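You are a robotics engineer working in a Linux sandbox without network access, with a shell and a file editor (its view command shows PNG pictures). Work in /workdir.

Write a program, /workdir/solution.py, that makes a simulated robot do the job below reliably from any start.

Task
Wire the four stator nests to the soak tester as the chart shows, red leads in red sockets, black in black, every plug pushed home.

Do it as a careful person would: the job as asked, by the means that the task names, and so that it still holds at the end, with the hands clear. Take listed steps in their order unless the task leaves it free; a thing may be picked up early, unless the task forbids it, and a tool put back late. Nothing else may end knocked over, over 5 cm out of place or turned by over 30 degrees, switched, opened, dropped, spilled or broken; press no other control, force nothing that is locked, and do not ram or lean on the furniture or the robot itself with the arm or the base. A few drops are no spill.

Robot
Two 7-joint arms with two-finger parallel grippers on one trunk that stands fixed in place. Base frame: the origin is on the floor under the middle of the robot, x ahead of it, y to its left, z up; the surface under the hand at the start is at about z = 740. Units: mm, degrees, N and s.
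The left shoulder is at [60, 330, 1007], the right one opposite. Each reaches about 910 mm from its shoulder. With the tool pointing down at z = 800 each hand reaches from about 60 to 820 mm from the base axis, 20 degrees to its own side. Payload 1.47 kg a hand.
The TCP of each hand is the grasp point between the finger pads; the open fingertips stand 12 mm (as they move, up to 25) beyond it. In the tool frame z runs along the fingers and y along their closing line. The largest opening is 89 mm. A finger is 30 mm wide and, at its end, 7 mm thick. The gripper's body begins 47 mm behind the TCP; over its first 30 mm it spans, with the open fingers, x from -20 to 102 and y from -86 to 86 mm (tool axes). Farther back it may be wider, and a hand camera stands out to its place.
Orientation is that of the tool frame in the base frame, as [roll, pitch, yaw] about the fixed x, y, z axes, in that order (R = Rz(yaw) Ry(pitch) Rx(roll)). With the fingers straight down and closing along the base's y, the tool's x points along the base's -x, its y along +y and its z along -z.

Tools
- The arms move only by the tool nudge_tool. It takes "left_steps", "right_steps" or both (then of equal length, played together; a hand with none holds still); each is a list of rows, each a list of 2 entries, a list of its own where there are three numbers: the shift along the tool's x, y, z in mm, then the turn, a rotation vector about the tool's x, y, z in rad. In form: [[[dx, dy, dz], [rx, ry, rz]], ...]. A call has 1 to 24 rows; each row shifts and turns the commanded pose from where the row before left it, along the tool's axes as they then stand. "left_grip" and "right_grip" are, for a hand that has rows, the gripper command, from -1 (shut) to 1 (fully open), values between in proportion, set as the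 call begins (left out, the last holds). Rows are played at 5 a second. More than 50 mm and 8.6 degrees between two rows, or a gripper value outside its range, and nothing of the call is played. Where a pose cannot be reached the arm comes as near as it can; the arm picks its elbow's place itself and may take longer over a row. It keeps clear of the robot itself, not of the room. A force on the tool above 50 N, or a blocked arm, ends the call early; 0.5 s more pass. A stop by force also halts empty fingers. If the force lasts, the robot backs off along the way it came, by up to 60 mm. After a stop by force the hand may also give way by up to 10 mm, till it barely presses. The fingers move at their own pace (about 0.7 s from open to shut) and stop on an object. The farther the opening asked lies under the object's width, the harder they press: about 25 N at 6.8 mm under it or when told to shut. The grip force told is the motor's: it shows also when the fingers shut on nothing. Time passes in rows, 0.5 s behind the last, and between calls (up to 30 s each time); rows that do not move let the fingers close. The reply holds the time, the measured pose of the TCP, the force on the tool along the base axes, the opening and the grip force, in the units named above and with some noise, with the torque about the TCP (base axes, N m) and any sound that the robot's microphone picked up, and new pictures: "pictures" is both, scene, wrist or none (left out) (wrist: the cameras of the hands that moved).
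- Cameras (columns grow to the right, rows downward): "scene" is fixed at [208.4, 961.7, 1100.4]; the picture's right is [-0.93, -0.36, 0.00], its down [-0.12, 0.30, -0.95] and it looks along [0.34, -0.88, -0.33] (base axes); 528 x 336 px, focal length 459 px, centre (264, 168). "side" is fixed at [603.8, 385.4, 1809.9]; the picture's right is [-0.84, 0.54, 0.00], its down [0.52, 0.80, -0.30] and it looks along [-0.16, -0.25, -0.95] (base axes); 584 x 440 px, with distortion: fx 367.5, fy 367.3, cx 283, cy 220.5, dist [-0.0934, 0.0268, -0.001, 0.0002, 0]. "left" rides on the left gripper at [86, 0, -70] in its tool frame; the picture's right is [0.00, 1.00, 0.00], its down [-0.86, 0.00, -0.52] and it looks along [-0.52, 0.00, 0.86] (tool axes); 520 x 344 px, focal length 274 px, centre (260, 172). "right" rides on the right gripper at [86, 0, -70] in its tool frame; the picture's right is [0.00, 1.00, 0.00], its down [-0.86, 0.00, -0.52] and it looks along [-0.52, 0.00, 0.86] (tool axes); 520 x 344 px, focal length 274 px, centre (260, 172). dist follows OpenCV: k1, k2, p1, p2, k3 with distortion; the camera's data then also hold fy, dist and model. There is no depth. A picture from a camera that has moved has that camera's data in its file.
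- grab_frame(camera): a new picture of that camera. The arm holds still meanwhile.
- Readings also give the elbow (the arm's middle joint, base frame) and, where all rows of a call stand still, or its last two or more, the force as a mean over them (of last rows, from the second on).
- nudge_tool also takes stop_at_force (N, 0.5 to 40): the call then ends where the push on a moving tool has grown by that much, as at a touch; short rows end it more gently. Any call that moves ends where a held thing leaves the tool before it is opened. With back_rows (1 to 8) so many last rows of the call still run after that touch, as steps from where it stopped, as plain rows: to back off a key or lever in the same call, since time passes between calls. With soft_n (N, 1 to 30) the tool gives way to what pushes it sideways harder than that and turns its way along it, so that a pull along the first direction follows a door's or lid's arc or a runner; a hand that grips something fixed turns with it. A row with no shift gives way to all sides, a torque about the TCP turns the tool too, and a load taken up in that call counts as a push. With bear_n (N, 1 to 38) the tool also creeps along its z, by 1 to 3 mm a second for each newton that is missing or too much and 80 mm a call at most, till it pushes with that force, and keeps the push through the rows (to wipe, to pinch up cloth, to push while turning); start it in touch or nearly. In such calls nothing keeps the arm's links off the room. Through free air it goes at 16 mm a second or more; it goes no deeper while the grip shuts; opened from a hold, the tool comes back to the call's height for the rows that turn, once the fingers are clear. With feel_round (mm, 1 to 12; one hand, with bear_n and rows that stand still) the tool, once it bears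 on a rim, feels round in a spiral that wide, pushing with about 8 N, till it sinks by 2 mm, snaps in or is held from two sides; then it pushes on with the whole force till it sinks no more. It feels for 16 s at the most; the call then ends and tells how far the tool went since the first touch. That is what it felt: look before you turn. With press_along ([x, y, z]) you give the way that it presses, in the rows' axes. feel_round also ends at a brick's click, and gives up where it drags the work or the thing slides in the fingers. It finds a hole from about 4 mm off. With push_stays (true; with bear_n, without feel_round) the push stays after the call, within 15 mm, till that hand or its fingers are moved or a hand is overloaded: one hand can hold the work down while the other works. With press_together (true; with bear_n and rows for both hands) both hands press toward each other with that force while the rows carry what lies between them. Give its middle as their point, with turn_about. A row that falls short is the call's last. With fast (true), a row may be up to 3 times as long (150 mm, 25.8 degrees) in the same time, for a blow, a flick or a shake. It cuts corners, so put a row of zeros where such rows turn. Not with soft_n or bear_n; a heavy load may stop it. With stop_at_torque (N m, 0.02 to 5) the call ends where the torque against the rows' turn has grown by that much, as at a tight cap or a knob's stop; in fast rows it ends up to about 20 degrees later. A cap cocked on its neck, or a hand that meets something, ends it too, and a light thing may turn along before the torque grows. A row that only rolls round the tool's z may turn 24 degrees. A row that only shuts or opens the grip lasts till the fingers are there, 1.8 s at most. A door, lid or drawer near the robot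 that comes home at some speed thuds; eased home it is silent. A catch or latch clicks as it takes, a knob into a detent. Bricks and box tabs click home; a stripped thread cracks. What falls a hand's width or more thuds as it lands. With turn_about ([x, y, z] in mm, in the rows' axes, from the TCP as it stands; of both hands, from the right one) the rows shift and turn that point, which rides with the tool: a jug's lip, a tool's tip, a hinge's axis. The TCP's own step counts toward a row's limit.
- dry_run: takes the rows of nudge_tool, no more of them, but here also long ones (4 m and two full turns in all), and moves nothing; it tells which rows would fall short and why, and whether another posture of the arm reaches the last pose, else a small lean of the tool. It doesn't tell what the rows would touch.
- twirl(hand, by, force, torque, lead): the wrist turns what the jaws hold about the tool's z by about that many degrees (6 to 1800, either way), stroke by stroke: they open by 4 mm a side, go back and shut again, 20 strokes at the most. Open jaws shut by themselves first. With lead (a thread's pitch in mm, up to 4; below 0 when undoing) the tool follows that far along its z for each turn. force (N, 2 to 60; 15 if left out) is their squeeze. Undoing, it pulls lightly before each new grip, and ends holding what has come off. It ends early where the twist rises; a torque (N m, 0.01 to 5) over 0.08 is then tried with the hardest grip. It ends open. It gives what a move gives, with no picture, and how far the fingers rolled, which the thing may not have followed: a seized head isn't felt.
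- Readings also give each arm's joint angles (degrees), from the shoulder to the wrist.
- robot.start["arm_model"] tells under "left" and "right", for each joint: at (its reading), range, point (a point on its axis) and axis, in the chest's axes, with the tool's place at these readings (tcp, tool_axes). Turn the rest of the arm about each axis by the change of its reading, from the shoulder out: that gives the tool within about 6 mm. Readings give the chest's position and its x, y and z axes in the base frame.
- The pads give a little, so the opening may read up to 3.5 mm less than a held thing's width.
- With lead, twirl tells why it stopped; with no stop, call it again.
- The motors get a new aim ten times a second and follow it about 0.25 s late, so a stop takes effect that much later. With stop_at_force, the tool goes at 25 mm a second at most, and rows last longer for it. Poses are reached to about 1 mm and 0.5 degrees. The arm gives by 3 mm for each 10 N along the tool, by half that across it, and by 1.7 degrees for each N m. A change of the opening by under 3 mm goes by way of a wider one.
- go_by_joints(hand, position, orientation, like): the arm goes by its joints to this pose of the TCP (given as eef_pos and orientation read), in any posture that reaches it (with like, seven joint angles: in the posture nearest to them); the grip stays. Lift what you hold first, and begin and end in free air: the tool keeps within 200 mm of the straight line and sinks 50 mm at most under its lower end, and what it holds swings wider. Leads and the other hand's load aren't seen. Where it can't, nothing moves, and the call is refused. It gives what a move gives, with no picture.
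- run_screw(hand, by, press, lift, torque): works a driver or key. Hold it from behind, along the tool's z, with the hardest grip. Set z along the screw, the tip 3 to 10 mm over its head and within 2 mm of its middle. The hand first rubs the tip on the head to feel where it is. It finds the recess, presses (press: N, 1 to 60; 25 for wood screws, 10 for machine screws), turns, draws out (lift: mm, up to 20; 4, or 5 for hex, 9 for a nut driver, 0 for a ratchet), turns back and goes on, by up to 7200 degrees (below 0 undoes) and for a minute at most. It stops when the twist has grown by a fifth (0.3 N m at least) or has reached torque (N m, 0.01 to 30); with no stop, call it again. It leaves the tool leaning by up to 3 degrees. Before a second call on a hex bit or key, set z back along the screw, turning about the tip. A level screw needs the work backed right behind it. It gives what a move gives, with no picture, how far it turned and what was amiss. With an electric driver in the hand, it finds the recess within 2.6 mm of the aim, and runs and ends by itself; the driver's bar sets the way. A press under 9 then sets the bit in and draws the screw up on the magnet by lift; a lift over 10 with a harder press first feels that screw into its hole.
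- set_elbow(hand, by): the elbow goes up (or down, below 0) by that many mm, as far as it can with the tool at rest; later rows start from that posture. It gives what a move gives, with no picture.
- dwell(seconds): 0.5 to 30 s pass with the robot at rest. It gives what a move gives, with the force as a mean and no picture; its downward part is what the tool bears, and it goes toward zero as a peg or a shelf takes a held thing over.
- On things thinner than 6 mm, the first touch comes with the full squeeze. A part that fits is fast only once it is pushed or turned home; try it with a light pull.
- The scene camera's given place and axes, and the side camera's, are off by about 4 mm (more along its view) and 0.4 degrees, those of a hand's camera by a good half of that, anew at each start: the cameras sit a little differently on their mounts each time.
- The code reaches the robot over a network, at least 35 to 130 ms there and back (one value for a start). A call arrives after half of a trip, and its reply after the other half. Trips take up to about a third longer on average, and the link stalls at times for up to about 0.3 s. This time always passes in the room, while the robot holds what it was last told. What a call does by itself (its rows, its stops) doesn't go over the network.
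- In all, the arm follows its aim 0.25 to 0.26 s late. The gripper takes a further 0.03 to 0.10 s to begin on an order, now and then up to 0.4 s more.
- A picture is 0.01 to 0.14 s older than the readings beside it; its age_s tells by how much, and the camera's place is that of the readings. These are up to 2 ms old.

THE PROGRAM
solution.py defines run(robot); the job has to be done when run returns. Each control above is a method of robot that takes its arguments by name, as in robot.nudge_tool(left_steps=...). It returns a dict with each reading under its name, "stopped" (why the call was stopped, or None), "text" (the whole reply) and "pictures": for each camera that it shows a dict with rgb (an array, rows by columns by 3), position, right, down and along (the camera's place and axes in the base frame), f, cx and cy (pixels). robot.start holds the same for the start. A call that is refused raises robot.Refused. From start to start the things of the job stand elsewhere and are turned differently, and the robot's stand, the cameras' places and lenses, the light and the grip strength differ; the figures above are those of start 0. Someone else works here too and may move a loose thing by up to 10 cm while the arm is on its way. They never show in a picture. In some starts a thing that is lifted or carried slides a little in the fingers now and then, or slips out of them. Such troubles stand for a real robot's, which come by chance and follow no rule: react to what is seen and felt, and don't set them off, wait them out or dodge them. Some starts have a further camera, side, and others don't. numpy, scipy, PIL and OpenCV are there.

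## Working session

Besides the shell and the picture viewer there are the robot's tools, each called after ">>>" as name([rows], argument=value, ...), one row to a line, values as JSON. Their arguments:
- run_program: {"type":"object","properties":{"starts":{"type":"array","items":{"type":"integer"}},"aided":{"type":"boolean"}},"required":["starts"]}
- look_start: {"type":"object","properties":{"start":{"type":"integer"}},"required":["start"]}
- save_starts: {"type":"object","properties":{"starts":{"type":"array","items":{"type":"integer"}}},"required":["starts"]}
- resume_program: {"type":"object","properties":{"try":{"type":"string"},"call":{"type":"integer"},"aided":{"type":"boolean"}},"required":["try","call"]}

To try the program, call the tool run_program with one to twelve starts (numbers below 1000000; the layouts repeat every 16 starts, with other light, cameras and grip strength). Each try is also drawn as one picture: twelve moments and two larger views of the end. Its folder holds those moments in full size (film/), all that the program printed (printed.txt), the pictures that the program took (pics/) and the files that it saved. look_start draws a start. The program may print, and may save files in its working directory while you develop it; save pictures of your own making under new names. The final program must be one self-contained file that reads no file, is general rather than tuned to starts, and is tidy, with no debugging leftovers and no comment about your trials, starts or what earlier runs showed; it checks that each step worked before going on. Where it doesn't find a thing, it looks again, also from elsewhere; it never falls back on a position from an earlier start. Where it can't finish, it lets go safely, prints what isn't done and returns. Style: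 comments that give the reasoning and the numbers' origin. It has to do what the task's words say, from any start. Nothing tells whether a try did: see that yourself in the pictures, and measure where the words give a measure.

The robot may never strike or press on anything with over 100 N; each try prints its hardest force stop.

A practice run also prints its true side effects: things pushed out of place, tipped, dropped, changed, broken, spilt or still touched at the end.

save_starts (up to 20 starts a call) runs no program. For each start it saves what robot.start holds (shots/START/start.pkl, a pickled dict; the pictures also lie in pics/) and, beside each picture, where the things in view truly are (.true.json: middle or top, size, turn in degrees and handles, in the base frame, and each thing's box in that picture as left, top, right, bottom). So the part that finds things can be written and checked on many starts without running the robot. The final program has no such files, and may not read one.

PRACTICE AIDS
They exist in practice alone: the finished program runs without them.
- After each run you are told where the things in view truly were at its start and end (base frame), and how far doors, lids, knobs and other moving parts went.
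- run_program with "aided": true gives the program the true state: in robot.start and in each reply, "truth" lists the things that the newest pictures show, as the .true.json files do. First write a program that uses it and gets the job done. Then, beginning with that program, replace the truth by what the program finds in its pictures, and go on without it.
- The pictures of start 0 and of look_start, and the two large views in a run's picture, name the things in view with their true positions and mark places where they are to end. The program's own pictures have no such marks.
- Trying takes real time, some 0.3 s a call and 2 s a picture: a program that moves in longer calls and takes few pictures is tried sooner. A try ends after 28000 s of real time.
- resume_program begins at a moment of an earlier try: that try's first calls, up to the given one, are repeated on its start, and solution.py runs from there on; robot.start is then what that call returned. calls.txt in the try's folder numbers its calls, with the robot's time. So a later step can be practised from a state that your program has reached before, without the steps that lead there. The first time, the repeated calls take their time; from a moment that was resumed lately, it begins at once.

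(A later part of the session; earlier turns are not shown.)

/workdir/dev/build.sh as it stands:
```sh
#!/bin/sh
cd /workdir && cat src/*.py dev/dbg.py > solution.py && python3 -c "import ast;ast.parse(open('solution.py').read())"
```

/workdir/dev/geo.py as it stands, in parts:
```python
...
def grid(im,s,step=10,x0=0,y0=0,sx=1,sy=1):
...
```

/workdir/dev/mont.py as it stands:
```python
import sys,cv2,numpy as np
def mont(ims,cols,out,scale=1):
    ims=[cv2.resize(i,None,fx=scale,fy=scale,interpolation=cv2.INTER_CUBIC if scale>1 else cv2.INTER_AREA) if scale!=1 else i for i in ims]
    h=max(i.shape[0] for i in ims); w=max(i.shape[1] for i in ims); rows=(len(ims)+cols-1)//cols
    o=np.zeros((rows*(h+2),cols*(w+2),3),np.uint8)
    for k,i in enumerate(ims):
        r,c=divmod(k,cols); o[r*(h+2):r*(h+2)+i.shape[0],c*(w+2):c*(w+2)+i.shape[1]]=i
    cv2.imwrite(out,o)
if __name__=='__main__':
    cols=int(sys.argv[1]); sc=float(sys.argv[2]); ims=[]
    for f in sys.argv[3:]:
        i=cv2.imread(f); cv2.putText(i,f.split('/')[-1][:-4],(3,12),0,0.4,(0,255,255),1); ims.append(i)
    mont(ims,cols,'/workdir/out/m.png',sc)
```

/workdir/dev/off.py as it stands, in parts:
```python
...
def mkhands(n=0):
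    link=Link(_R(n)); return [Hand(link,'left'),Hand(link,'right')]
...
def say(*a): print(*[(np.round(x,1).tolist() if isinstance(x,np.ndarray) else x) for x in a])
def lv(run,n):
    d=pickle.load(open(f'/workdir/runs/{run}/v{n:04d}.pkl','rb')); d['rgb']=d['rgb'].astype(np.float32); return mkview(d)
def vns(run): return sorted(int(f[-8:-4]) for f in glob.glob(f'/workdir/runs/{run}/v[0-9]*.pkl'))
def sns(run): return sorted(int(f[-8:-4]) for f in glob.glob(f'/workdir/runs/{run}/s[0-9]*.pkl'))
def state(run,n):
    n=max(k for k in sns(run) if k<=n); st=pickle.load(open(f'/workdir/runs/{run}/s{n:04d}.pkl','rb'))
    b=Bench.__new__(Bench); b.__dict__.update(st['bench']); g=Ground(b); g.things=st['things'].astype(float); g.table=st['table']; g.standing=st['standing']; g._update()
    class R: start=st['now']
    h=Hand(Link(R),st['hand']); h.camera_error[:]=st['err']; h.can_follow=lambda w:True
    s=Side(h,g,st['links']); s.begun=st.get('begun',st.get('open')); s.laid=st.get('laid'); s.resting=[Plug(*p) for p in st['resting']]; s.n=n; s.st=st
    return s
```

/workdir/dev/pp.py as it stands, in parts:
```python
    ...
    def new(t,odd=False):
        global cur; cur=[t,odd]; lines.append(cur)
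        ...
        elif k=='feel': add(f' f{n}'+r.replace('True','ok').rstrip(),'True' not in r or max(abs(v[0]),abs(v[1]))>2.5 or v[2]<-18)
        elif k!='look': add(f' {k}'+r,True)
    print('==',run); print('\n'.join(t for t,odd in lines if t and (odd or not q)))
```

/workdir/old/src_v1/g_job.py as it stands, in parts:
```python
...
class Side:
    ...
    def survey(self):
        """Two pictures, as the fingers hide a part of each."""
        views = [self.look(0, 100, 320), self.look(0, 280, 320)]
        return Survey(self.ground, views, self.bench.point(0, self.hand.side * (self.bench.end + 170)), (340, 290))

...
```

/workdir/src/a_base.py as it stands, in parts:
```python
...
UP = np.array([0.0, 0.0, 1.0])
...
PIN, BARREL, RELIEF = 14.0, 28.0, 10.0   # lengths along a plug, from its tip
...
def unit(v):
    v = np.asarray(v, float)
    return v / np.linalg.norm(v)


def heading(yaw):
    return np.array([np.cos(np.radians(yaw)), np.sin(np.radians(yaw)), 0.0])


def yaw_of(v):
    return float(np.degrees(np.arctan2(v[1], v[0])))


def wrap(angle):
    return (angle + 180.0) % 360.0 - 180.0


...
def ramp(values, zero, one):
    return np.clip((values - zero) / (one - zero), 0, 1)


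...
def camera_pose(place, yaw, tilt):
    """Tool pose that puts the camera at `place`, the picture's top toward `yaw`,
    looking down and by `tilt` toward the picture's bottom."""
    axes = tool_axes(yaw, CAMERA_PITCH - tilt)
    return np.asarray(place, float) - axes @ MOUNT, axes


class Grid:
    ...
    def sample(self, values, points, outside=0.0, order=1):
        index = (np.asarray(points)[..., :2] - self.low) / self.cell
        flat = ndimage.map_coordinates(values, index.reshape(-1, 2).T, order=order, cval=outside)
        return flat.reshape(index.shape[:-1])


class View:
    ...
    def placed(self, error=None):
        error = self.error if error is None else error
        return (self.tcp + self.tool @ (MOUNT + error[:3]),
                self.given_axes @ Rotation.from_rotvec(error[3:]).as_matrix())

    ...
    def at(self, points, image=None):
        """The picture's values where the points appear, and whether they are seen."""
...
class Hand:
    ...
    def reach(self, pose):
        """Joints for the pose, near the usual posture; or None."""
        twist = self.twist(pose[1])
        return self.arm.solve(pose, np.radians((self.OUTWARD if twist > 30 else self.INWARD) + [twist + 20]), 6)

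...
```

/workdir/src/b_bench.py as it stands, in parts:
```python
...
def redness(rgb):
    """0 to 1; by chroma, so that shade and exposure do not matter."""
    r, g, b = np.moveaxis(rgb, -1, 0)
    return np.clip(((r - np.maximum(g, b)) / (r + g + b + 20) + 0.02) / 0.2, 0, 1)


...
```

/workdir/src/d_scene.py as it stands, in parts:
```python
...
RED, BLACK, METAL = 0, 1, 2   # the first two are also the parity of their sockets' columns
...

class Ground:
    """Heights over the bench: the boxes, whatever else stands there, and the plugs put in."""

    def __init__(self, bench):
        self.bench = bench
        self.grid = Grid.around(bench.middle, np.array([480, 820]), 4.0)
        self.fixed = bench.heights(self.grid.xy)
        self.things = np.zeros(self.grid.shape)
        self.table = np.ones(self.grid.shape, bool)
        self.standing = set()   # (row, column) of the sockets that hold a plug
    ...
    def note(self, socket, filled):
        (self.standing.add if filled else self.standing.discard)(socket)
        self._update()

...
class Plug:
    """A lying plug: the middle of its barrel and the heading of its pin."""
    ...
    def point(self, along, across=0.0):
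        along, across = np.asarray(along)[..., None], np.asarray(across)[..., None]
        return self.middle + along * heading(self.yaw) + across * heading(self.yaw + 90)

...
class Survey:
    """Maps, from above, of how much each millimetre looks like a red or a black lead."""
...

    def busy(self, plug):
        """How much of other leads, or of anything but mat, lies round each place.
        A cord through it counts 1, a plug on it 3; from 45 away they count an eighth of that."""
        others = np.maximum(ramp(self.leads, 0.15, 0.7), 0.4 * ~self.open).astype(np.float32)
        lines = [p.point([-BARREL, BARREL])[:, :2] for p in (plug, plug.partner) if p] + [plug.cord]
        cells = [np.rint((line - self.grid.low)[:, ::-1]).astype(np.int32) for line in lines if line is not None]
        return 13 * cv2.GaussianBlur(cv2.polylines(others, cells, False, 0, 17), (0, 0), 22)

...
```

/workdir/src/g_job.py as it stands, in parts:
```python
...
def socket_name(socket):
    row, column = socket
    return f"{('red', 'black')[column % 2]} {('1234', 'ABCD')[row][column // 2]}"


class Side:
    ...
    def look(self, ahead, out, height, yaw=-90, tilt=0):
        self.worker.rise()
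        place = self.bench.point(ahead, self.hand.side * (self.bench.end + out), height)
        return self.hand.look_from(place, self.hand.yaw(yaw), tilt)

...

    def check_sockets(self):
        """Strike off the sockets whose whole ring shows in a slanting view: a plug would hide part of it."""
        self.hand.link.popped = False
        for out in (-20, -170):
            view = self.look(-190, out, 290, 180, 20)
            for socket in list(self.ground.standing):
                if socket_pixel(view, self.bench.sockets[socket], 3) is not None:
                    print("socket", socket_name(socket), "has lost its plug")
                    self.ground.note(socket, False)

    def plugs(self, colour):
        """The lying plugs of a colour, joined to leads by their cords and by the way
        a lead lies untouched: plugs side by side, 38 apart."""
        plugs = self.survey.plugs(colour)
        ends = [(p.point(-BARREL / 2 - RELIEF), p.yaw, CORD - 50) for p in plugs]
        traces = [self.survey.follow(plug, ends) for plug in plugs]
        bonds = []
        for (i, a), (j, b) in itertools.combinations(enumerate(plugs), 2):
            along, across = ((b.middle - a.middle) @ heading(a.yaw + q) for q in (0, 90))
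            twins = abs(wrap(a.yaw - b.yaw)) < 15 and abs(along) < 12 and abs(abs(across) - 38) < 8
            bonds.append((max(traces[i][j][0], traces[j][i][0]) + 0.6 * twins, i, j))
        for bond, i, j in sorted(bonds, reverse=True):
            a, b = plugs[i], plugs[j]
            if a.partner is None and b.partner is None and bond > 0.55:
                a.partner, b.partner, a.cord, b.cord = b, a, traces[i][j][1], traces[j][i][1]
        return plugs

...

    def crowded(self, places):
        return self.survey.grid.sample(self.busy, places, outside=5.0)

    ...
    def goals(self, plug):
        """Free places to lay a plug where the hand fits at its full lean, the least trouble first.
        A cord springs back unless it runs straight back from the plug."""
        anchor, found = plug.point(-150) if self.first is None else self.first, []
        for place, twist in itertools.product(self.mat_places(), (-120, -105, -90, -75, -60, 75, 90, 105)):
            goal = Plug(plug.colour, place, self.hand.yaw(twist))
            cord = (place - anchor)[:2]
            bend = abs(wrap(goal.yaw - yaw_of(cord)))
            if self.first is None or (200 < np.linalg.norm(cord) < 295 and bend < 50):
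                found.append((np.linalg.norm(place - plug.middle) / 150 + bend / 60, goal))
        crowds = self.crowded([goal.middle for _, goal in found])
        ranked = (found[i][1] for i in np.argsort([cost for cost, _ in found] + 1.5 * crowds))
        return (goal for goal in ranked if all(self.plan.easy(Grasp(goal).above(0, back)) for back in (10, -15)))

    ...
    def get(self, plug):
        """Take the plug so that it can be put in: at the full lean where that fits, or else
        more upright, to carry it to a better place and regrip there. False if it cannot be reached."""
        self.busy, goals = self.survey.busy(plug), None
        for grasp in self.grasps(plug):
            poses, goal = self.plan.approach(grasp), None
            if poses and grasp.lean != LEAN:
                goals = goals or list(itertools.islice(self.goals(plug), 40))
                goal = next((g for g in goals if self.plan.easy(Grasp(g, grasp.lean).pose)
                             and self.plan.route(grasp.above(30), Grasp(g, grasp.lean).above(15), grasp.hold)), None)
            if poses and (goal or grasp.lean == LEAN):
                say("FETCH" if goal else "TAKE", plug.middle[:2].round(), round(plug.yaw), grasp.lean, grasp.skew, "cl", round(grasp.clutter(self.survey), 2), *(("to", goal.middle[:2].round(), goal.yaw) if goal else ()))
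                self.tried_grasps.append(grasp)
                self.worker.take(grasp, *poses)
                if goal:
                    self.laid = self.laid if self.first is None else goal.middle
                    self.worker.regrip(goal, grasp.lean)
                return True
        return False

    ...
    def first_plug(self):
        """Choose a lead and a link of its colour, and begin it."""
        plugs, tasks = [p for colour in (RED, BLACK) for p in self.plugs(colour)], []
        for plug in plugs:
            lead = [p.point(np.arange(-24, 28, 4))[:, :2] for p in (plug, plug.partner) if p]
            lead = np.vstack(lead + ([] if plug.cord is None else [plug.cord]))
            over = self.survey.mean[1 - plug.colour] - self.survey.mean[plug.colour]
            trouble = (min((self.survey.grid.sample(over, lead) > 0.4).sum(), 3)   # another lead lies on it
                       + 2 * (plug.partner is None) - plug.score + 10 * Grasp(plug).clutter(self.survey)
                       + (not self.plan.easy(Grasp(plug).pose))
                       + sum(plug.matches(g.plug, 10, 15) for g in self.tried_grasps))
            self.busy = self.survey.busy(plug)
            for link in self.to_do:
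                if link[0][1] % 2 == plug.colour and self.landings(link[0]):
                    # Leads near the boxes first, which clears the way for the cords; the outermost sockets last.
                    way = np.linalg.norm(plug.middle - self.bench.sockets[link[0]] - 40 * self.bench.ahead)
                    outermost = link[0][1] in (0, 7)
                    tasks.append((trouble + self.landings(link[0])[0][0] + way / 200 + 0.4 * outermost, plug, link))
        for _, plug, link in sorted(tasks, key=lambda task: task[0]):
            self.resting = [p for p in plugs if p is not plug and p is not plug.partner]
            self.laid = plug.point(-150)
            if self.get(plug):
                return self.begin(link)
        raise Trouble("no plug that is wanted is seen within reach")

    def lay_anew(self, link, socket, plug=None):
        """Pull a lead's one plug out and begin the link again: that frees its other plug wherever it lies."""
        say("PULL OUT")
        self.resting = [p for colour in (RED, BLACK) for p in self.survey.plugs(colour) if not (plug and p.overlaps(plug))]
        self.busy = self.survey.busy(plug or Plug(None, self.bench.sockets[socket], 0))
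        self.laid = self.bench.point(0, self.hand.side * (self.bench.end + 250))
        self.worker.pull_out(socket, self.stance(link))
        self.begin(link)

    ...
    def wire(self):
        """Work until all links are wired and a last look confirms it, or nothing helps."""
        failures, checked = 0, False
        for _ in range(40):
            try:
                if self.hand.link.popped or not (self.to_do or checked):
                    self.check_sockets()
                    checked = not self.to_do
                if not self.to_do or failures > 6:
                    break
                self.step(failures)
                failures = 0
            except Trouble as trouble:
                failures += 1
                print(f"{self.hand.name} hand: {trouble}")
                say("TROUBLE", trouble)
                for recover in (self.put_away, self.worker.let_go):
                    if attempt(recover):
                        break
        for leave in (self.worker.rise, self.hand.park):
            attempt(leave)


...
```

View /workdir/out/m.png

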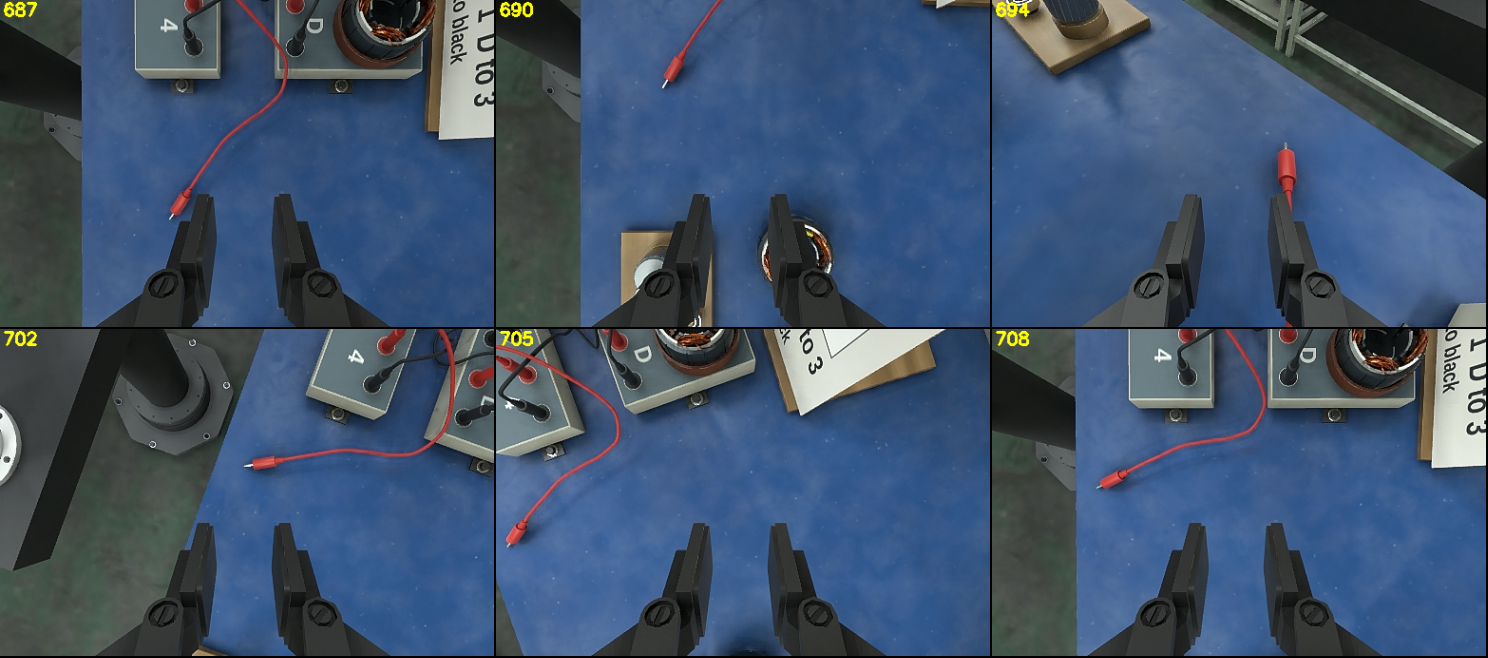

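```bash
cd /workdir && cat > dev/t19.py <<'EOF'
exec(open('/workdir/dev/off.py').read())
def feat(view,place):
    across = unit(np.cross(place - view.placed()[0], UP))
    rgb, seen = view.at(place + np.arange(20, 27)[:, None, None] * UP + np.arange(-4, 5)[:, None] * across)
    top, st = view.at(place + 15*np.array([heading(a) for a in range(0,360,15)]))
    if not seen.all() or st.sum()<12: return None
    g=rgb[...,1]/np.percentile(top[st][:,1],65)
    return np.percentile(g,[25,50,75]), redness(rgb).mean()
for run in sys.argv[1:]:
    S=sns(run); F={True:[],False:[]}
    for n in vns(run):
        v=lv(run,n)
        if n<S[0]: continue
        s=state(run,n) if 0 else None
        a=v.placed(); 
        if abs(wrap(yaw_of(v.tool[:,1])+90-180))>3 or abs(a[0][2]-1030)>8: continue
        s=state(run,n); st=set(s.ground.standing)|set(s.begun or ())
        if n>S[-1]+60 and run.endswith('18'): continue
        for r in (0,1):
            for c in range(8):
                f=feat(v,s.bench.sockets[r,c])
                if f: F[(r,c) in st].append((*f[0],f[1],n,r,c))
    for k in F:
        A=np.array(F[k])
        if len(A): print(run,k,len(A),'min',A[:,:3].min(0),'max',A[:,:3].max(0), 'worst',A[A[:,1].argmax() if k else A[:,1].argmin()])
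EOF
python3 dev/t19.py 014_start1 014_start9 015_start18 015_start19 015_start20 015_start21
```

```text
014_start1 True 17 min [0.25 0.28 0.4 ] max [0.45 0.52 0.62] worst [  0.45   0.52   0.61   1.   864.     0.     4.  ]
014_start1 False 5 min [0.96 1.   1.  ] max [1.01 1.27 1.89] worst [  0.99   1.     1.     0.   330.     0.     6.  ]
014_start9 True 18 min [0.29 0.37 0.45] max [0.58 0.69 0.84] worst [  0.58   0.69   0.84   1.   628.     1.     4.  ]
014_start9 False 6 min [0.75 0.95 0.98] max [1.05 1.56 1.96] worst [  0.75   0.95   1.01   0.46 316.     1.     3.  ]
015_start18 True 29 min [0.29 0.36 0.44] max [0.55 0.63 0.73] worst [  0.55   0.63   0.73   1.   616.     1.     4.  ]
015_start18 False 6 min [0.46 0.53 0.66] max [1.01 1.36 2.05] worst [  0.46   0.53   0.66   0.81 318.     1.     3.  ]
015_start19 True 17 min [0.29 0.35 0.44] max [0.47 0.53 0.69] worst [  0.47   0.53   0.69   0.   630.     1.     3.  ]
015_start19 False 6 min [0.96 0.98 1.  ] max [1.02 1.25 2.03] worst [  0.96   0.98   1.01   0.   327.     1.     3.  ]
015_start20 True 16 min [0.3  0.34 0.43] max [0.49 0.6  0.76] worst [  0.49   0.6    0.76   1.   770.     1.     4.  ]
015_start20 False 6 min [0.66 0.81 0.91] max [1.02 1.29 2.  ] worst [  0.66   0.81   0.91   0.59 427.     1.     3.  ]
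015_start21 True 13 min [0.3  0.33 0.44] max [0.43 0.5  0.6 ] worst [  0.41   0.5    0.6    1.   304.     0.     0.  ]
015_start21 False 2 min [0.98 0.98 0.99] max [1.01 1.02 1.02] worst [  0.98   0.98   0.99   0.   304.     0.     6.  ]
```

```bash
cd /workdir && python3 - <<'EOF'
p='src/d_scene.py'; s=open(p).read()
s=s.replace('''class Ground:
    """Heights over''','''def plug_stands(view, place, colour):
    """In a slanting view of a socket, from the colour where the barrel's top would be:
    1 for a plug, -1 for none, 0 where fingers or cords leave it open."""
    across = unit(np.cross(place - view.placed()[0], UP))
    rgb, seen = view.at(place + np.arange(20, 27)[:, None, None] * UP + np.arange(-4, 5)[:, None] * across)
    box, _ = view.at(place + 15 * np.array([heading(a) for a in range(0, 360, 15)]))
    red = redness(rgb) > 0.5
    lead = red | (rgb[..., 1] < 0.8 * np.percentile(box[:, 1], 65))
    own = red if colour == RED else lead & ~red
    return int(seen.all()) * (int(own.mean() > 0.8) - int(lead.mean() < 0.6 and own.mean() < 0.35))


class Ground:
    """Heights over''')
s=s.replace('''    def busy(self, plug):
        """How much of other leads, or of anything but mat, lies round each place.
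        A cord through it counts 1, a plug on it 3; from 45 away they count an eighth of that."""
        others = np.maximum(ramp(self.leads, 0.15, 0.7), 0.4 * ~self.open).astype(np.float32)
        lines = [p.point([-BARREL, BARREL])[:, :2] for p in (plug, plug.partner) if p] + [plug.cord]
''','''    def busy(self, *gone):
        """How much of leads, or of anything but mat, lies round each place once these plugs and their cords are gone.
        A cord through the place counts 1, a plug on it 3; from 45 away they count an eighth of that."""
        others = np.maximum(ramp(self.leads, 0.15, 0.7), 0.4 * ~self.open).astype(np.float32)
        lines = [line for p in gone if p for line in (p.point([-BARREL, BARREL])[:, :2], p.cord)]
''')
open(p,'w').write(s)
p='src/g_job.py'; s=open(p).read()
a=s.index('    def check_sockets(self):'); b=s.index('    def plugs(self, colour):')
s=s[:a]+'''    def check_sockets(self):
        """Bring the record of the filled sockets into line with two slanting views."""
        self.hand.link.popped = False
        views = [self.look(-190, out, 290, 180, 47) for out in (-70, -200)]
        for socket in itertools.product(range(2), range(8)):
            votes = [plug_stands(view, self.bench.sockets[socket], socket[1] % 2) for view in views]
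            say("votes", socket, socket in self.ground.standing, votes)
            if socket in self.ground.standing and sum(votes) < 0:
                print("socket", socket_name(socket), "has lost its plug")
                self.ground.note(socket, False)
            elif sum(votes) == 2 and any(socket in link and self.ground.standing.isdisjoint(link) for link in self.links):
                self.ground.note(socket, True)
                self.begun = None   # it was not heard to snap home, so it is to be pulled out again

'''+s[b:]
s=s.replace("crowds = self.crowded([goal.middle for _, goal in found])","crowds = self.crowded([goal.middle for _, goal in found], self.survey.busy(plug))")
s=s.replace('''    def crowded(self, places):
        return self.survey.grid.sample(self.busy, places, outside=5.0)''','''    def crowded(self, places, busy=None):
        return self.survey.grid.sample(self.busy if busy is None else busy, places, outside=5.0)''')
s=s.replace("self.busy, goals = self.survey.busy(plug), None","self.busy, goals = self.survey.busy(plug, plug.partner), None")
s=s.replace("            self.busy = self.survey.busy(plug)\n","            self.busy = self.survey.busy(plug, plug.partner)\n")
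s=s.replace("self.busy = self.survey.busy(plug or Plug(None, self.bench.sockets[socket], 0))","self.busy = self.survey.busy(plug)")
s=s.replace("if self.hand.link.popped or not (self.to_do or checked):","if self.hand.link.popped or failures % 3 == 2 or not (self.to_do or checked):")
open(p,'w').write(s)
p='dev/pp.py'; s=open(p).read()
s=s.replace("        elif k!='look':","        elif k=='votes':\n            if (('True' in r) and sum(v[2:])<2) or (('False' in r) and sum(v[2:])>-1): new(f'{n} votes'+r,('True' in r)==(sum(v[2:])<1))\n        elif k!='look':")
open(p,'w').write(s)
EOF
grep -n "busy" src/*.py; python3 - <<'EOF'
exec(open('/workdir/dev/off.py').read())
for run in '014_start1 014_start9 015_start18 015_start19 015_start20 015_start21'.split():
    S=sns(run); F={True:[],False:[]}
    for n in vns(run):
        v=lv(run,n); a=v.placed()
        if n<S[0] or abs(wrap(yaw_of(v.tool[:,1])+90-180))>3 or abs(a[0][2]-1030)>8: continue
        s=state(run,n); st=set(s.ground.standing)|set(s.begun or ())
        for r in (0,1):
            for c in range(8):
                F[(r,c) in st].append(plug_stands(v,s.bench.sockets[r,c],c%2))
    print(run,{k:np.bincount(np.array(F[k])+1,minlength=3) for k in F})
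    for h in mkhands(int(run[9:])%16):
        b=s.bench; print([h.reach(camera_pose(b.point(-190,h.side*(b.end+o),290),180,47)) is not None for o in (-70,-200)],end=' ')
    print()
# empty busy
S=Survey(s.ground,[lv(run,vns(run)[20])],b.point(0,300),(350,260)); print(S.busy(None).shape)
EOF
```

```text
src/d_scene.py:203:    def busy(self, *gone):
src/g_job.py:29:        self.survey = self.busy = None
src/g_job.py:107:    def crowded(self, places, busy=None):
src/g_job.py:108:        return self.survey.grid.sample(self.busy if busy is None else busy, places, outside=5.0)
src/g_job.py:124:        crowds = self.crowded([goal.middle for _, goal in found], self.survey.busy(plug))
src/g_job.py:166:        self.busy, goals = self.survey.busy(plug, plug.partner), None
src/g_job.py:257:            self.busy = self.survey.busy(plug, plug.partner)
src/g_job.py:275:        self.busy = self.survey.busy(plug)
014_start1 {True: array([ 0, 31, 17]), False: array([ 5, 11,  0])}
[True, True] [True, True] 
014_start9 {True: array([ 0, 30, 18]), False: array([ 6, 10,  0])}
[True, True] [True, True] 
015_start18 {True: array([ 0, 51, 29]), False: array([ 5, 11,  0])}
[True, True] [True, True] 
015_start19 {True: array([ 0, 31, 17]), False: array([ 6, 10,  0])}
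[True, True] [True, True] 
015_start20 {True: array([ 0, 33, 15]), False: array([ 6, 10,  0])}
[True, True] [True, True] 
015_start21 {True: array([ 0, 27, 13]), False: array([2, 6, 0])}
[True, True] [True, True] 
(701, 521)
```

```bash
cd /workdir && sh dev/build.sh
```

```text
(no output)
```

>>> run_program(starts=[16,22,23,24,26,27,28,29,30,31])

```text
start 16: the program ran to its end; ended at 4489 s after 3158 calls; force stops 1, the hardest at 51 N; side effects: none; picture: runs/016_start16/film.png
truly, at the start (base frame, mm): red lead middle [416.0, 498.0, 744.0]; red plug middle [400.0, 386.0, 746.0], turned 178.0 degrees; red plug middle [440.0, 394.0, 746.0], turned -180.0 degrees; black lead middle [454.0, -290.0, 743.0]; black plug middle [403.0, -192.0, 746.0], turned 13.0 degrees; black plug middle [441.0, -182.0, 746.0], turned -159.0 degrees; red lead middle [534.0, -317.0, 743.0]; red plug middle [508.0, -215.0, 746.0], turned -151.0 degrees; red plug middle [545.0, -205.0, 746.0], turned -6.0 degrees; black lead middle [465.0, 485.0, 744.0]; black plug middle [477.0, 377.0, 746.0], turned 16.0 degrees; black plug middle [514.0, 387.0, 746.0], turned 17.0 degrees; red lead middle [650.0, 430.0, 743.0]; red plug middle [599.0, 333.0, 746.0], turned -12.0 degrees; red plug middle [635.0, 322.0, 746.0], turned 98.0 degrees; black lead middle [629.0, -307.0, 743.0]
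truly, at the end (base frame, mm): red lead middle [604.0, 152.0, 810.0]; red plug middle [617.0, 47.0, 782.0], turned 175.0 degrees; red plug middle [504.0, 243.0, 782.0], turned 6.0 degrees; black lead middle [560.0, -127.0, 747.0]; black plug middle [545.0, -93.0, 747.0], turned -26.0 degrees; black plug middle [551.0, -135.0, 747.0], turned 111.0 degrees; red lead middle [580.0, 47.0, 807.0]; red plug middle [617.0, 145.0, 782.0], turned -161.0 degrees; red plug middle [504.0, -51.0, 782.0], turned -179.0 degrees; black lead middle [602.0, 112.0, 806.0]; black plug middle [504.0, 195.0, 782.0], turned -170.0 degrees; black plug middle [617.0, -1.0, 782.0], turned 27.0 degrees; red lead middle [592.0, 150.0, 803.0]; red plug middle [504.0, 145.0, 782.0], turned 108.0 degrees; red plug middle [617.0, 243.0, 782.0], turned 153.0 degrees; black lead middle [578.0, -25.0, 794.0]
the chart says A to 2, B to 4, C to 1, D to 3
left hand: the fingers do not close well on the plug (28.4 mm)
right hand: the plug does not snap home
right hand: the plug does not snap home
right hand: the plug does not snap home
right hand: the plug does not snap home
right hand: the plug does not snap home
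right hand: the right hand was stopped: stopped in row 3 (right hand): the held thing left the tool; the commanded pose is now the measured one
right hand: the plug does not snap home
right hand: the fingers do not close well on the plug (27.8 mm)
right hand: the plug does not snap home
right hand: the plug does not snap home
right hand: the fingers do not close well on the plug (27.9 mm)
right hand: the plug does not snap home
right hand: the fingers do not close well on the plug (28.5 mm)
right hand: the plug does not snap home
right hand: the plug does not snap home
right hand: the plug does not snap home
right hand: the fingers do not close well on the plug (28.9 mm)
right hand: the fingers do not close well on the plug (2.3 mm)
right hand: the fingers do not close well on the plug (28.5 mm)
right hand: the plug does not snap home
right hand: the right hand was stopped: stopped in row 8 (right hand): the force on the tool passed its limit at 51 N (the readings are from after the stop); the commanded pose is now the measured one
right hand: the plug is not where it was seen
right hand: the plug does not snap home
right hand: the plug does not snap home
right hand: the fingers do not close well on the plug (28.3 mm)
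right hand: the plug does not snap home
right hand: the fingers do not close well on the plug (28.3 mm)
right hand: the plug does not snap home
right hand: the plug does not snap home
right hand: the plug does not snap home
right hand: the plug does not snap home
right hand: the plug cannot be gripped anew there
right hand: the fingers do not close well on the plug (4.0 mm)
right hand: the fingers do not close well on the plug (2.8 mm)
right hand: the plug does not snap home
right hand: there is no clear way
right hand: the fingers do not close well on the plug (15.0 mm)
right hand: the plug is not where it was seen
right hand: the plug is not where it was seen
not done: black 4 to black B
real 9780 s, cpu 299

start 22: the program ran to its end; ended at 1441 s after 1102 calls; force stops 0; side effects: none; picture: runs/016_start22/film.png
truly, at the start (base frame, mm): red lead middle [540.0, 506.0, 744.0]; red plug middle [479.0, 414.0, 746.0], turned 152.0 degrees; red plug middle [515.0, 401.0, 746.0], turned 157.0 degrees; black lead middle [465.0, -270.0, 743.0]; black plug middle [473.0, -161.0, 746.0], turned -21.0 degrees; black plug middle [510.0, -171.0, 746.0], turned 174.0 degrees; red lead middle [565.0, -280.0, 743.0]; red plug middle [550.0, -172.0, 746.0], turned -175.0 degrees; red plug middle [588.0, -173.0, 746.0], turned -148.0 degrees; black lead middle [589.0, 476.0, 744.0]; black plug middle [573.0, 371.0, 746.0], turned -180.0 degrees; black plug middle [610.0, 367.0, 746.0], turned -176.0 degrees; red lead middle [681.0, 478.0, 743.0]; red plug middle [657.0, 371.0, 746.0], turned 2.0 degrees; red plug middle [695.0, 369.0, 746.0], turned 113.0 degrees; black lead middle [666.0, -230.0, 743.0]
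truly, at the end (base frame, mm): red lead middle [626.0, 201.0, 796.0]; red plug middle [667.0, 97.0, 782.0], turned 157.0 degrees; red plug middle [554.0, 293.0, 782.0], turned -156.0 degrees; black lead middle [621.0, 48.0, 801.0]; black plug middle [667.0, 147.0, 783.0], turned -138.0 degrees; black plug middle [554.0, -49.0, 782.0], turned 173.0 degrees; red lead middle [649.0, 79.0, 834.0]; red plug middle [554.0, -1.0, 782.0], turned -56.0 degrees; red plug middle [667.0, 195.0, 782.0], turned 117.0 degrees; black lead middle [638.0, 172.0, 826.0]; black plug middle [554.0, 147.0, 782.0], turned 129.0 degrees; black plug middle [667.0, 245.0, 782.0], turned 158.0 degrees; red lead middle [629.0, 227.0, 798.0]; red plug middle [554.0, 195.0, 782.0], turned 107.0 degrees; red plug middle [667.0, 293.0, 782.0], turned 154.0 degrees; black lead middle [644.0, 40.0, 815.0]
the chart says A to 2, B to 4, C to 1, D to 3
left hand: the plug does not snap home
left hand: a finger comes down on something
left hand: a finger comes down on something
left hand: a finger comes down on something
left hand: a finger comes down on something
left hand: the fingers do not close well on the plug (24.2 mm)
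left hand: a finger comes down on something
left hand: a finger comes down on something
right hand: the plug does not snap home
left hand: the plug is not where it was seen
left hand: the fingers do not close well on the plug (24.6 mm)
left hand: the plug cannot be gripped anew there
all eight leads are wired
real 2421 s, cpu 115

start 23: the program ran to its end; ended at 960 s after 705 calls; force stops 0; side effects: none; picture: runs/016_start23/film.png
truly, at the start (base frame, mm): red lead middle [373.0, 327.0, 742.0]; red plug middle [413.0, 225.0, 746.0], turned -149.0 degrees; red plug middle [445.0, 245.0, 746.0], turned -149.0 degrees; black lead middle [416.0, -432.0, 743.0]; black plug middle [418.0, -322.0, 746.0], turned -17.0 degrees; black plug middle [455.0, -329.0, 746.0], turned 177.0 degrees; red lead middle [487.0, -401.0, 743.0]; red plug middle [497.0, -292.0, 746.0], turned 172.0 degrees; red plug middle [534.0, -302.0, 746.0], turned -160.0 degrees; black lead middle [511.0, 371.0, 743.0]; black plug middle [496.0, 263.0, 746.0], turned 175.0 degrees; black plug middle [534.0, 264.0, 746.0], turned 12.0 degrees; red lead middle [675.0, 364.0, 743.0]; red plug middle [607.0, 278.0, 746.0], turned -23.0 degrees; red plug middle [641.0, 260.0, 746.0], turned 87.0 degrees; black lead middle [628.0, -415.0, 743.0]
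truly, at the end (base frame, mm): red lead middle [567.0, 39.0, 791.0]; red plug middle [617.0, -53.0, 782.0], turned 146.0 degrees; red plug middle [504.0, 143.0, 782.0], turned -178.0 degrees; black lead middle [604.0, -114.0, 829.0]; black plug middle [504.0, -199.0, 782.0], turned 158.0 degrees; black plug middle [617.0, -3.0, 782.0], turned -20.0 degrees; red lead middle [604.0, -71.0, 821.0]; red plug middle [504.0, -151.0, 782.0], turned 176.0 degrees; red plug middle [617.0, 45.0, 782.0], turned -136.0 degrees; black lead middle [568.0, -4.0, 790.0]; black plug middle [617.0, -101.0, 782.0], turned 164.0 degrees; black plug middle [504.0, 95.0, 782.0], turned -152.0 degrees; red lead middle [546.0, 132.0, 823.0]; red plug middle [617.0, 143.0, 782.0], turned 167.0 degrees; red plug middle [504.0, 45.0, 782.0], turned -64.0 degrees; black lead middle [597.0, -117.0, 821.0]
the chart says A to 2, B to 4, C to 1, D to 3
left hand: there is no way to socket red 2
right hand: the plug does not snap home
all eight leads are wired
real 1734 s, cpu 75

start 24: the program ran to its end; ended at 1004 s after 747 calls; force stops 0; side effects: none; picture: runs/016_start24/film.png
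truly, at the start (base frame, mm): red lead middle [454.0, 476.0, 743.0]; red plug middle [395.0, 384.0, 746.0], turned -18.0 degrees; red plug middle [430.0, 370.0, 746.0], turned 92.0 degrees; black lead middle [435.0, -245.0, 743.0]; black plug middle [419.0, -137.0, 746.0], turned -8.0 degrees; black plug middle [457.0, -138.0, 746.0], turned -174.0 degrees; red lead middle [571.0, -289.0, 744.0]; red plug middle [514.0, -197.0, 746.0], turned -156.0 degrees; red plug middle [548.0, -181.0, 746.0], turned -161.0 degrees; black lead middle [546.0, 486.0, 744.0]; black plug middle [515.0, 377.0, 746.0], turned 170.0 degrees; black plug middle [553.0, 382.0, 746.0], turned 174.0 degrees; red lead middle [592.0, 511.0, 743.0]; red plug middle [595.0, 402.0, 746.0], turned 10.0 degrees; red plug middle [633.0, 408.0, 746.0], turned 13.0 degrees; black lead middle [622.0, -286.0, 743.0]
truly, at the end (base frame, mm): red lead middle [569.0, 188.0, 794.0]; red plug middle [617.0, 97.0, 782.0], turned 152.0 degrees; red plug middle [504.0, 293.0, 782.0], turned -157.0 degrees; black lead middle [567.0, 54.0, 795.0]; black plug middle [617.0, 147.0, 782.0], turned -140.0 degrees; black plug middle [504.0, -49.0, 782.0], turned 175.0 degrees; red lead middle [568.0, 100.0, 796.0]; red plug middle [617.0, 195.0, 782.0], turned -159.0 degrees; red plug middle [504.0, -1.0, 782.0], turned 177.0 degrees; black lead middle [604.0, 160.0, 812.0]; black plug middle [504.0, 245.0, 782.0], turned -178.0 degrees; black plug middle [617.0, 49.0, 782.0], turned 28.0 degrees; red lead middle [600.0, 219.0, 810.0]; red plug middle [504.0, 195.0, 782.0], turned 120.0 degrees; red plug middle [617.0, 293.0, 782.0], turned 159.0 degrees; black lead middle [602.0, 15.0, 822.0]
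the chart says A to 2, B to 4, C to 1, D to 3
right hand: the plug does not snap home
right hand: the plug cannot be gripped anew there
right hand: the lead's other plug is not seen within reach
all eight leads are wired
real 1896 s, cpu 80

start 26: the program ran to its end; ended at 957 s after 674 calls; force stops 0; side effects: none; picture: runs/016_start26/film.png
truly, at the start (base frame, mm): red lead middle [465.0, 461.0, 743.0]; red plug middle [399.0, 374.0, 746.0], turned -22.0 degrees; red plug middle [432.0, 357.0, 746.0], turned 80.0 degrees; black lead middle [422.0, -324.0, 743.0]; black plug middle [418.0, -214.0, 746.0], turned -14.0 degrees; black plug middle [456.0, -219.0, 746.0], turned -180.0 degrees; red lead middle [512.0, -343.0, 743.0]; red plug middle [508.0, -234.0, 746.0], turned 178.0 degrees; red plug middle [546.0, -239.0, 746.0], turned -154.0 degrees; black lead middle [507.0, 445.0, 744.0]; black plug middle [491.0, 334.0, 746.0], turned -3.0 degrees; black plug middle [528.0, 342.0, 746.0], turned 0.0 degrees; red lead middle [561.0, 471.0, 743.0]; red plug middle [585.0, 365.0, 746.0], turned 30.0 degrees; red plug middle [620.0, 379.0, 746.0], turned 137.0 degrees; black lead middle [648.0, -298.0, 743.0]
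truly, at the end (base frame, mm): red lead middle [575.0, 148.0, 800.0]; red plug middle [617.0, 47.0, 782.0], turned 144.0 degrees; red plug middle [504.0, 243.0, 782.0], turned -159.0 degrees; black lead middle [590.0, -26.0, 833.0]; black plug middle [504.0, -99.0, 782.0], turned 149.0 degrees; black plug middle [617.0, 97.0, 782.0], turned 25.0 degrees; red lead middle [577.0, 40.0, 806.0]; red plug middle [617.0, 145.0, 782.0], turned -158.0 degrees; red plug middle [504.0, -51.0, 782.0], turned 152.0 degrees; black lead middle [577.0, 128.0, 796.0]; black plug middle [504.0, 97.0, 782.0], turned 142.0 degrees; black plug middle [617.0, 195.0, 782.0], turned 158.0 degrees; red lead middle [598.0, 159.0, 806.0]; red plug middle [504.0, 145.0, 782.0], turned 107.0 degrees; red plug middle [617.0, 243.0, 782.0], turned 148.0 degrees; black lead middle [580.0, -28.0, 797.0]
the chart says A to 2, B to 4, C to 1, D to 3
right hand: the plug does not snap home
all eight leads are wired
real 1828 s, cpu 69

start 27: the program ran to its end; ended at 962 s after 662 calls; force stops 0; side effects: none; picture: runs/016_start27/film.png
truly, at the start (base frame, mm): red lead middle [449.0, 485.0, 743.0]; red plug middle [459.0, 376.0, 746.0], turned 21.0 degrees; red plug middle [496.0, 386.0, 746.0], turned 131.0 degrees; black lead middle [493.0, -303.0, 744.0]; black plug middle [468.0, -196.0, 746.0], turned -174.0 degrees; black plug middle [506.0, -195.0, 746.0], turned 180.0 degrees; red lead middle [549.0, -289.0, 743.0]; red plug middle [564.0, -182.0, 746.0], turned 179.0 degrees; red plug middle [600.0, -192.0, 746.0], turned -62.0 degrees; black lead middle [595.0, 440.0, 743.0]; black plug middle [563.0, 335.0, 746.0], turned 166.0 degrees; black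 plug middle [601.0, 331.0, 746.0], turned 3.0 degrees; red lead middle [682.0, 455.0, 743.0]; red plug middle [645.0, 352.0, 746.0], turned -5.0 degrees; red plug middle [682.0, 346.0, 746.0], turned 106.0 degrees; black lead middle [657.0, -310.0, 743.0]
truly, at the end (base frame, mm): red lead middle [649.0, 169.0, 811.0]; red plug middle [554.0, 145.0, 782.0], turned 117.0 degrees; red plug middle [667.0, 243.0, 782.0], turned 163.0 degrees; black lead middle [650.0, -15.0, 828.0]; black plug middle [554.0, -99.0, 782.0], turned 177.0 degrees; black plug middle [667.0, 97.0, 782.0], turned 69.0 degrees; red lead middle [616.0, 52.0, 816.0]; red plug middle [667.0, 144.0, 783.0], turned -161.0 degrees; red plug middle [554.0, -51.0, 782.0], turned -171.0 degrees; black lead middle [617.0, 94.0, 791.0]; black plug middle [667.0, -1.0, 782.0], turned 149.0 degrees; black plug middle [554.0, 195.0, 782.0], turned -164.0 degrees; red lead middle [632.0, 137.0, 801.0]; red plug middle [667.0, 47.0, 782.0], turned 92.0 degrees; red plug middle [554.0, 243.0, 782.0], turned 57.0 degrees; black lead middle [639.0, -14.0, 809.0]
the chart says A to 2, B to 4, C to 1, D to 3
left hand: the plug does not snap home
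all eight leads are wired
real 1658 s, cpu 77

start 28: the program ran to its end; ended at 889 s after 624 calls; force stops 0; side effects: none; picture: runs/016_start28/film.png
truly, at the start (base frame, mm): red lead middle [412.0, 472.0, 743.0]; red plug middle [407.0, 362.0, 746.0], turned 13.0 degrees; red plug middle [445.0, 367.0, 746.0], turned 123.0 degrees; black lead middle [403.0, -307.0, 743.0]; black plug middle [392.0, -198.0, 746.0], turned -10.0 degrees; black plug middle [430.0, -201.0, 746.0], turned -176.0 degrees; red lead middle [529.0, -329.0, 743.0]; red plug middle [517.0, -217.0, 746.0], turned 177.0 degrees; red plug middle [555.0, -226.0, 746.0], turned 179.0 degrees; black lead middle [476.0, 476.0, 743.0]; black plug middle [481.0, 367.0, 746.0], turned -175.0 degrees; black plug middle [519.0, 375.0, 746.0], turned 22.0 degrees; red lead middle [563.0, 441.0, 743.0]; red plug middle [565.0, 332.0, 746.0], turned 16.0 degrees; red plug middle [602.0, 339.0, 746.0], turned 126.0 degrees; black lead middle [575.0, -347.0, 744.0]
truly, at the end (base frame, mm): red lead middle [574.0, 146.0, 796.0]; red plug middle [617.0, 47.0, 782.0], turned 145.0 degrees; red plug middle [504.0, 243.0, 782.0], turned -173.0 degrees; black lead middle [578.0, -6.0, 803.0]; black plug middle [617.0, 97.0, 782.0], turned -159.0 degrees; black plug middle [504.0, -99.0, 782.0], turned 163.0 degrees; red lead middle [576.0, 40.0, 803.0]; red plug middle [617.0, 145.0, 782.0], turned -162.0 degrees; red plug middle [504.0, -51.0, 782.0], turned 161.0 degrees; black lead middle [569.0, 94.0, 795.0]; black plug middle [617.0, -1.0, 782.0], turned 158.0 degrees; black plug middle [504.0, 195.0, 782.0], turned -175.0 degrees; red lead middle [579.0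, 170.0, 796.0]; red plug middle [504.0, 145.0, 782.0], turned 110.0 degrees; red plug middle [617.0, 243.0, 782.0], turned 147.0 degrees; black lead middle [579.0, -25.0, 808.0]
the chart says A to 2, B to 4, C to 1, D to 3
all eight leads are wired
real 1576 s, cpu 70

start 29: the program ran to its end; ended at 984 s after 681 calls; force stops 0; side effects: none; picture: runs/016_start29/film.png
truly, at the start (base frame, mm): red lead middle [486.0, 470.0, 743.0]; red plug middle [462.0, 363.0, 746.0], turned 2.0 degrees; red plug middle [500.0, 361.0, 746.0], turned 112.0 degrees; black lead middle [529.0, -334.0, 744.0]; black plug middle [460.0, -246.0, 746.0], turned 26.0 degrees; black plug middle [495.0, -231.0, 746.0], turned 29.0 degrees; red lead middle [562.0, -337.0, 744.0]; red plug middle [568.0, -227.0, 746.0], turned 170.0 degrees; red plug middle [604.0, -237.0, 746.0], turned 169.0 degrees; black lead middle [588.0, 466.0, 743.0]; black plug middle [575.0, 357.0, 746.0], turned 176.0 degrees; black plug middle [613.0, 359.0, 746.0], turned 13.0 degrees; red lead middle [672.0, 463.0, 743.0]; red plug middle [658.0, 355.0, 746.0], turned 8.0 degrees; red plug middle [696.0, 356.0, 746.0], turned 118.0 degrees; black lead middle [629.0, -279.0, 743.0]
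truly, at the end (base frame, mm): red lead middle [624.0, 144.0, 796.0]; red plug middle [667.0, 47.0, 785.0], turned 148.0 degrees; red plug middle [554.0, 243.0, 782.0], turned -172.0 degrees; black lead middle [635.0, -10.0, 812.0]; black plug middle [667.0, 97.0, 782.0], turned 158.0 degrees; black plug middle [554.0, -99.0, 782.0], turned 148.0 degrees; red lead middle [629.0, 41.0, 815.0]; red plug middle [667.0, 145.0, 782.0], turned -145.0 degrees; red plug middle [554.0, -51.0, 782.0], turned 169.0 degrees; black lead middle [625.0, 98.0, 796.0]; black plug middle [667.0, -1.0, 782.0], turned 148.0 degrees; black plug middle [554.0, 195.0, 782.0], turned -164.0 degrees; red lead middle [627.0, 170.0, 795.0]; red plug middle [554.0, 145.0, 782.0], turned 135.0 degrees; red plug middle [667.0, 243.0, 782.0], turned 156.0 degrees; black lead middle [656.0, -15.0, 811.0]
the chart says A to 2, B to 4, C to 1, D to 3
left hand: there is no clear way down
all eight leads are wired
real 1736 s, cpu 72

start 30: the program ran to its end; ended at 920 s after 659 calls; force stops 0; side effects: none; picture: runs/016_start30/film.png
truly, at the start (base frame, mm): red lead middle [434.0, 408.0, 744.0]; red plug middle [399.0, 305.0, 746.0], turned 171.0 degrees; red plug middle [434.0, 299.0, 746.0], turned 175.0 degrees; black lead middle [463.0, -351.0, 743.0]; black plug middle [403.0, -261.0, 746.0], turned 24.0 degrees; black plug middle [436.0, -243.0, 746.0], turned 24.0 degrees; red lead middle [504.0, -398.0, 743.0]; red plug middle [480.0, -284.0, 746.0], turned 171.0 degrees; red plug middle [537.0, -298.0, 746.0], turned -5.0 degrees; black lead middle [479.0, 369.0, 743.0]; black plug middle [522.0, 268.0, 746.0], turned -160.0 degrees; black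 plug middle [553.0, 290.0, 746.0], turned 45.0 degrees; red lead middle [628.0, 387.0, 743.0]; red plug middle [614.0, 279.0, 746.0], turned 8.0 degrees; red plug middle [652.0, 280.0, 746.0], turned 118.0 degrees; black lead middle [608.0, -395.0, 743.0]
truly, at the end (base frame, mm): red lead middle [575.0, 94.0, 798.0]; red plug middle [617.0, -3.0, 782.0], turned 160.0 degrees; red plug middle [504.0, 193.0, 782.0], turned -169.0 degrees; black lead middle [579.0, -56.0, 807.0]; black plug middle [617.0, 46.0, 782.0], turned -143.0 degrees; black plug middle [504.0, -149.0, 782.0], turned 168.0 degrees; red lead middle [569.0, 1.0, 820.0]; red plug middle [617.0, 95.0, 782.0], turned -155.0 degrees; red plug middle [504.0, -101.0, 782.0], turned -172.0 degrees; black lead middle [600.0, 66.0, 807.0]; black plug middle [504.0, 145.0, 782.0], turned 173.0 degrees; black plug middle [617.0, -51.0, 782.0], turned -103.0 degrees; red lead middle [578.0, 117.0, 796.0]; red plug middle [504.0, 95.0, 782.0], turned 108.0 degrees; red plug middle [617.0, 193.0, 782.0], turned 155.0 degrees; black lead middle [580.0, -79.0, 797.0]
the chart says A to 2, B to 4, C to 1, D to 3
right hand: the plug does not snap home
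all eight leads are wired
real 1644 s, cpu 67

start 31: the program ran to its end; ended at 891 s after 607 calls; force stops 0; side effects: none; picture: runs/016_start31/film.png
truly, at the start (base frame, mm): red lead middle [381.0, 480.0, 743.0]; red plug middle [400.0, 372.0, 746.0], turned -163.0 degrees; red plug middle [436.0, 385.0, 746.0], turned -163.0 degrees; black lead middle [432.0, -350.0, 743.0]; black plug middle [428.0, -240.0, 746.0], turned -14.0 degrees; black plug middle [465.0, -245.0, 746.0], turned -180.0 degrees; red lead middle [526.0, -316.0, 743.0]; red plug middle [504.0, -209.0, 746.0], turned -172.0 degrees; red plug middle [542.0, -208.0, 746.0], turned -144.0 degrees; black lead middle [499.0, 425.0, 743.0]; black plug middle [517.0, 317.0, 746.0], turned -168.0 degrees; black plug middle [553.0, 330.0, 746.0], turned 29.0 degrees; red lead middle [581.0, 516.0, 744.0]; red plug middle [559.0, 414.0, 746.0], turned -173.0 degrees; red plug middle [602.0, 403.0, 746.0], turned -178.0 degrees; black lead middle [659.0, -319.0, 743.0]
truly, at the end (base frame, mm): red lead middle [572.0, 146.0, 803.0]; red plug middle [617.0, 47.0, 782.0], turned 146.0 degrees; red plug middle [504.0, 243.0, 782.0], turned -168.0 degrees; black lead middle [578.0, -4.0, 803.0]; black plug middle [617.0, 97.0, 783.0], turned -147.0 degrees; black plug middle [504.0, -99.0, 782.0], turned 179.0 degrees; red lead middle [564.0, 53.0, 796.0]; red plug middle [617.0, 145.0, 783.0], turned -163.0 degrees; red plug middle [504.0, -51.0, 782.0], turned 168.0 degrees; black lead middle [599.0, 116.0, 811.0]; black plug middle [504.0, 195.0, 782.0], turned -173.0 degrees; black plug middle [617.0, -1.0, 782.0], turned 42.0 degrees; red lead middle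 [592.0, 157.0, 807.0]; red plug middle [504.0, 145.0, 782.0], turned 118.0 degrees; red plug middle [617.0, 243.0, 782.0], turned 147.0 degrees; black lead middle [579.0, -26.0, 796.0]
the chart says A to 2, B to 4, C to 1, D to 3
all eight leads are wired
real 1591 s, cpu 68
```

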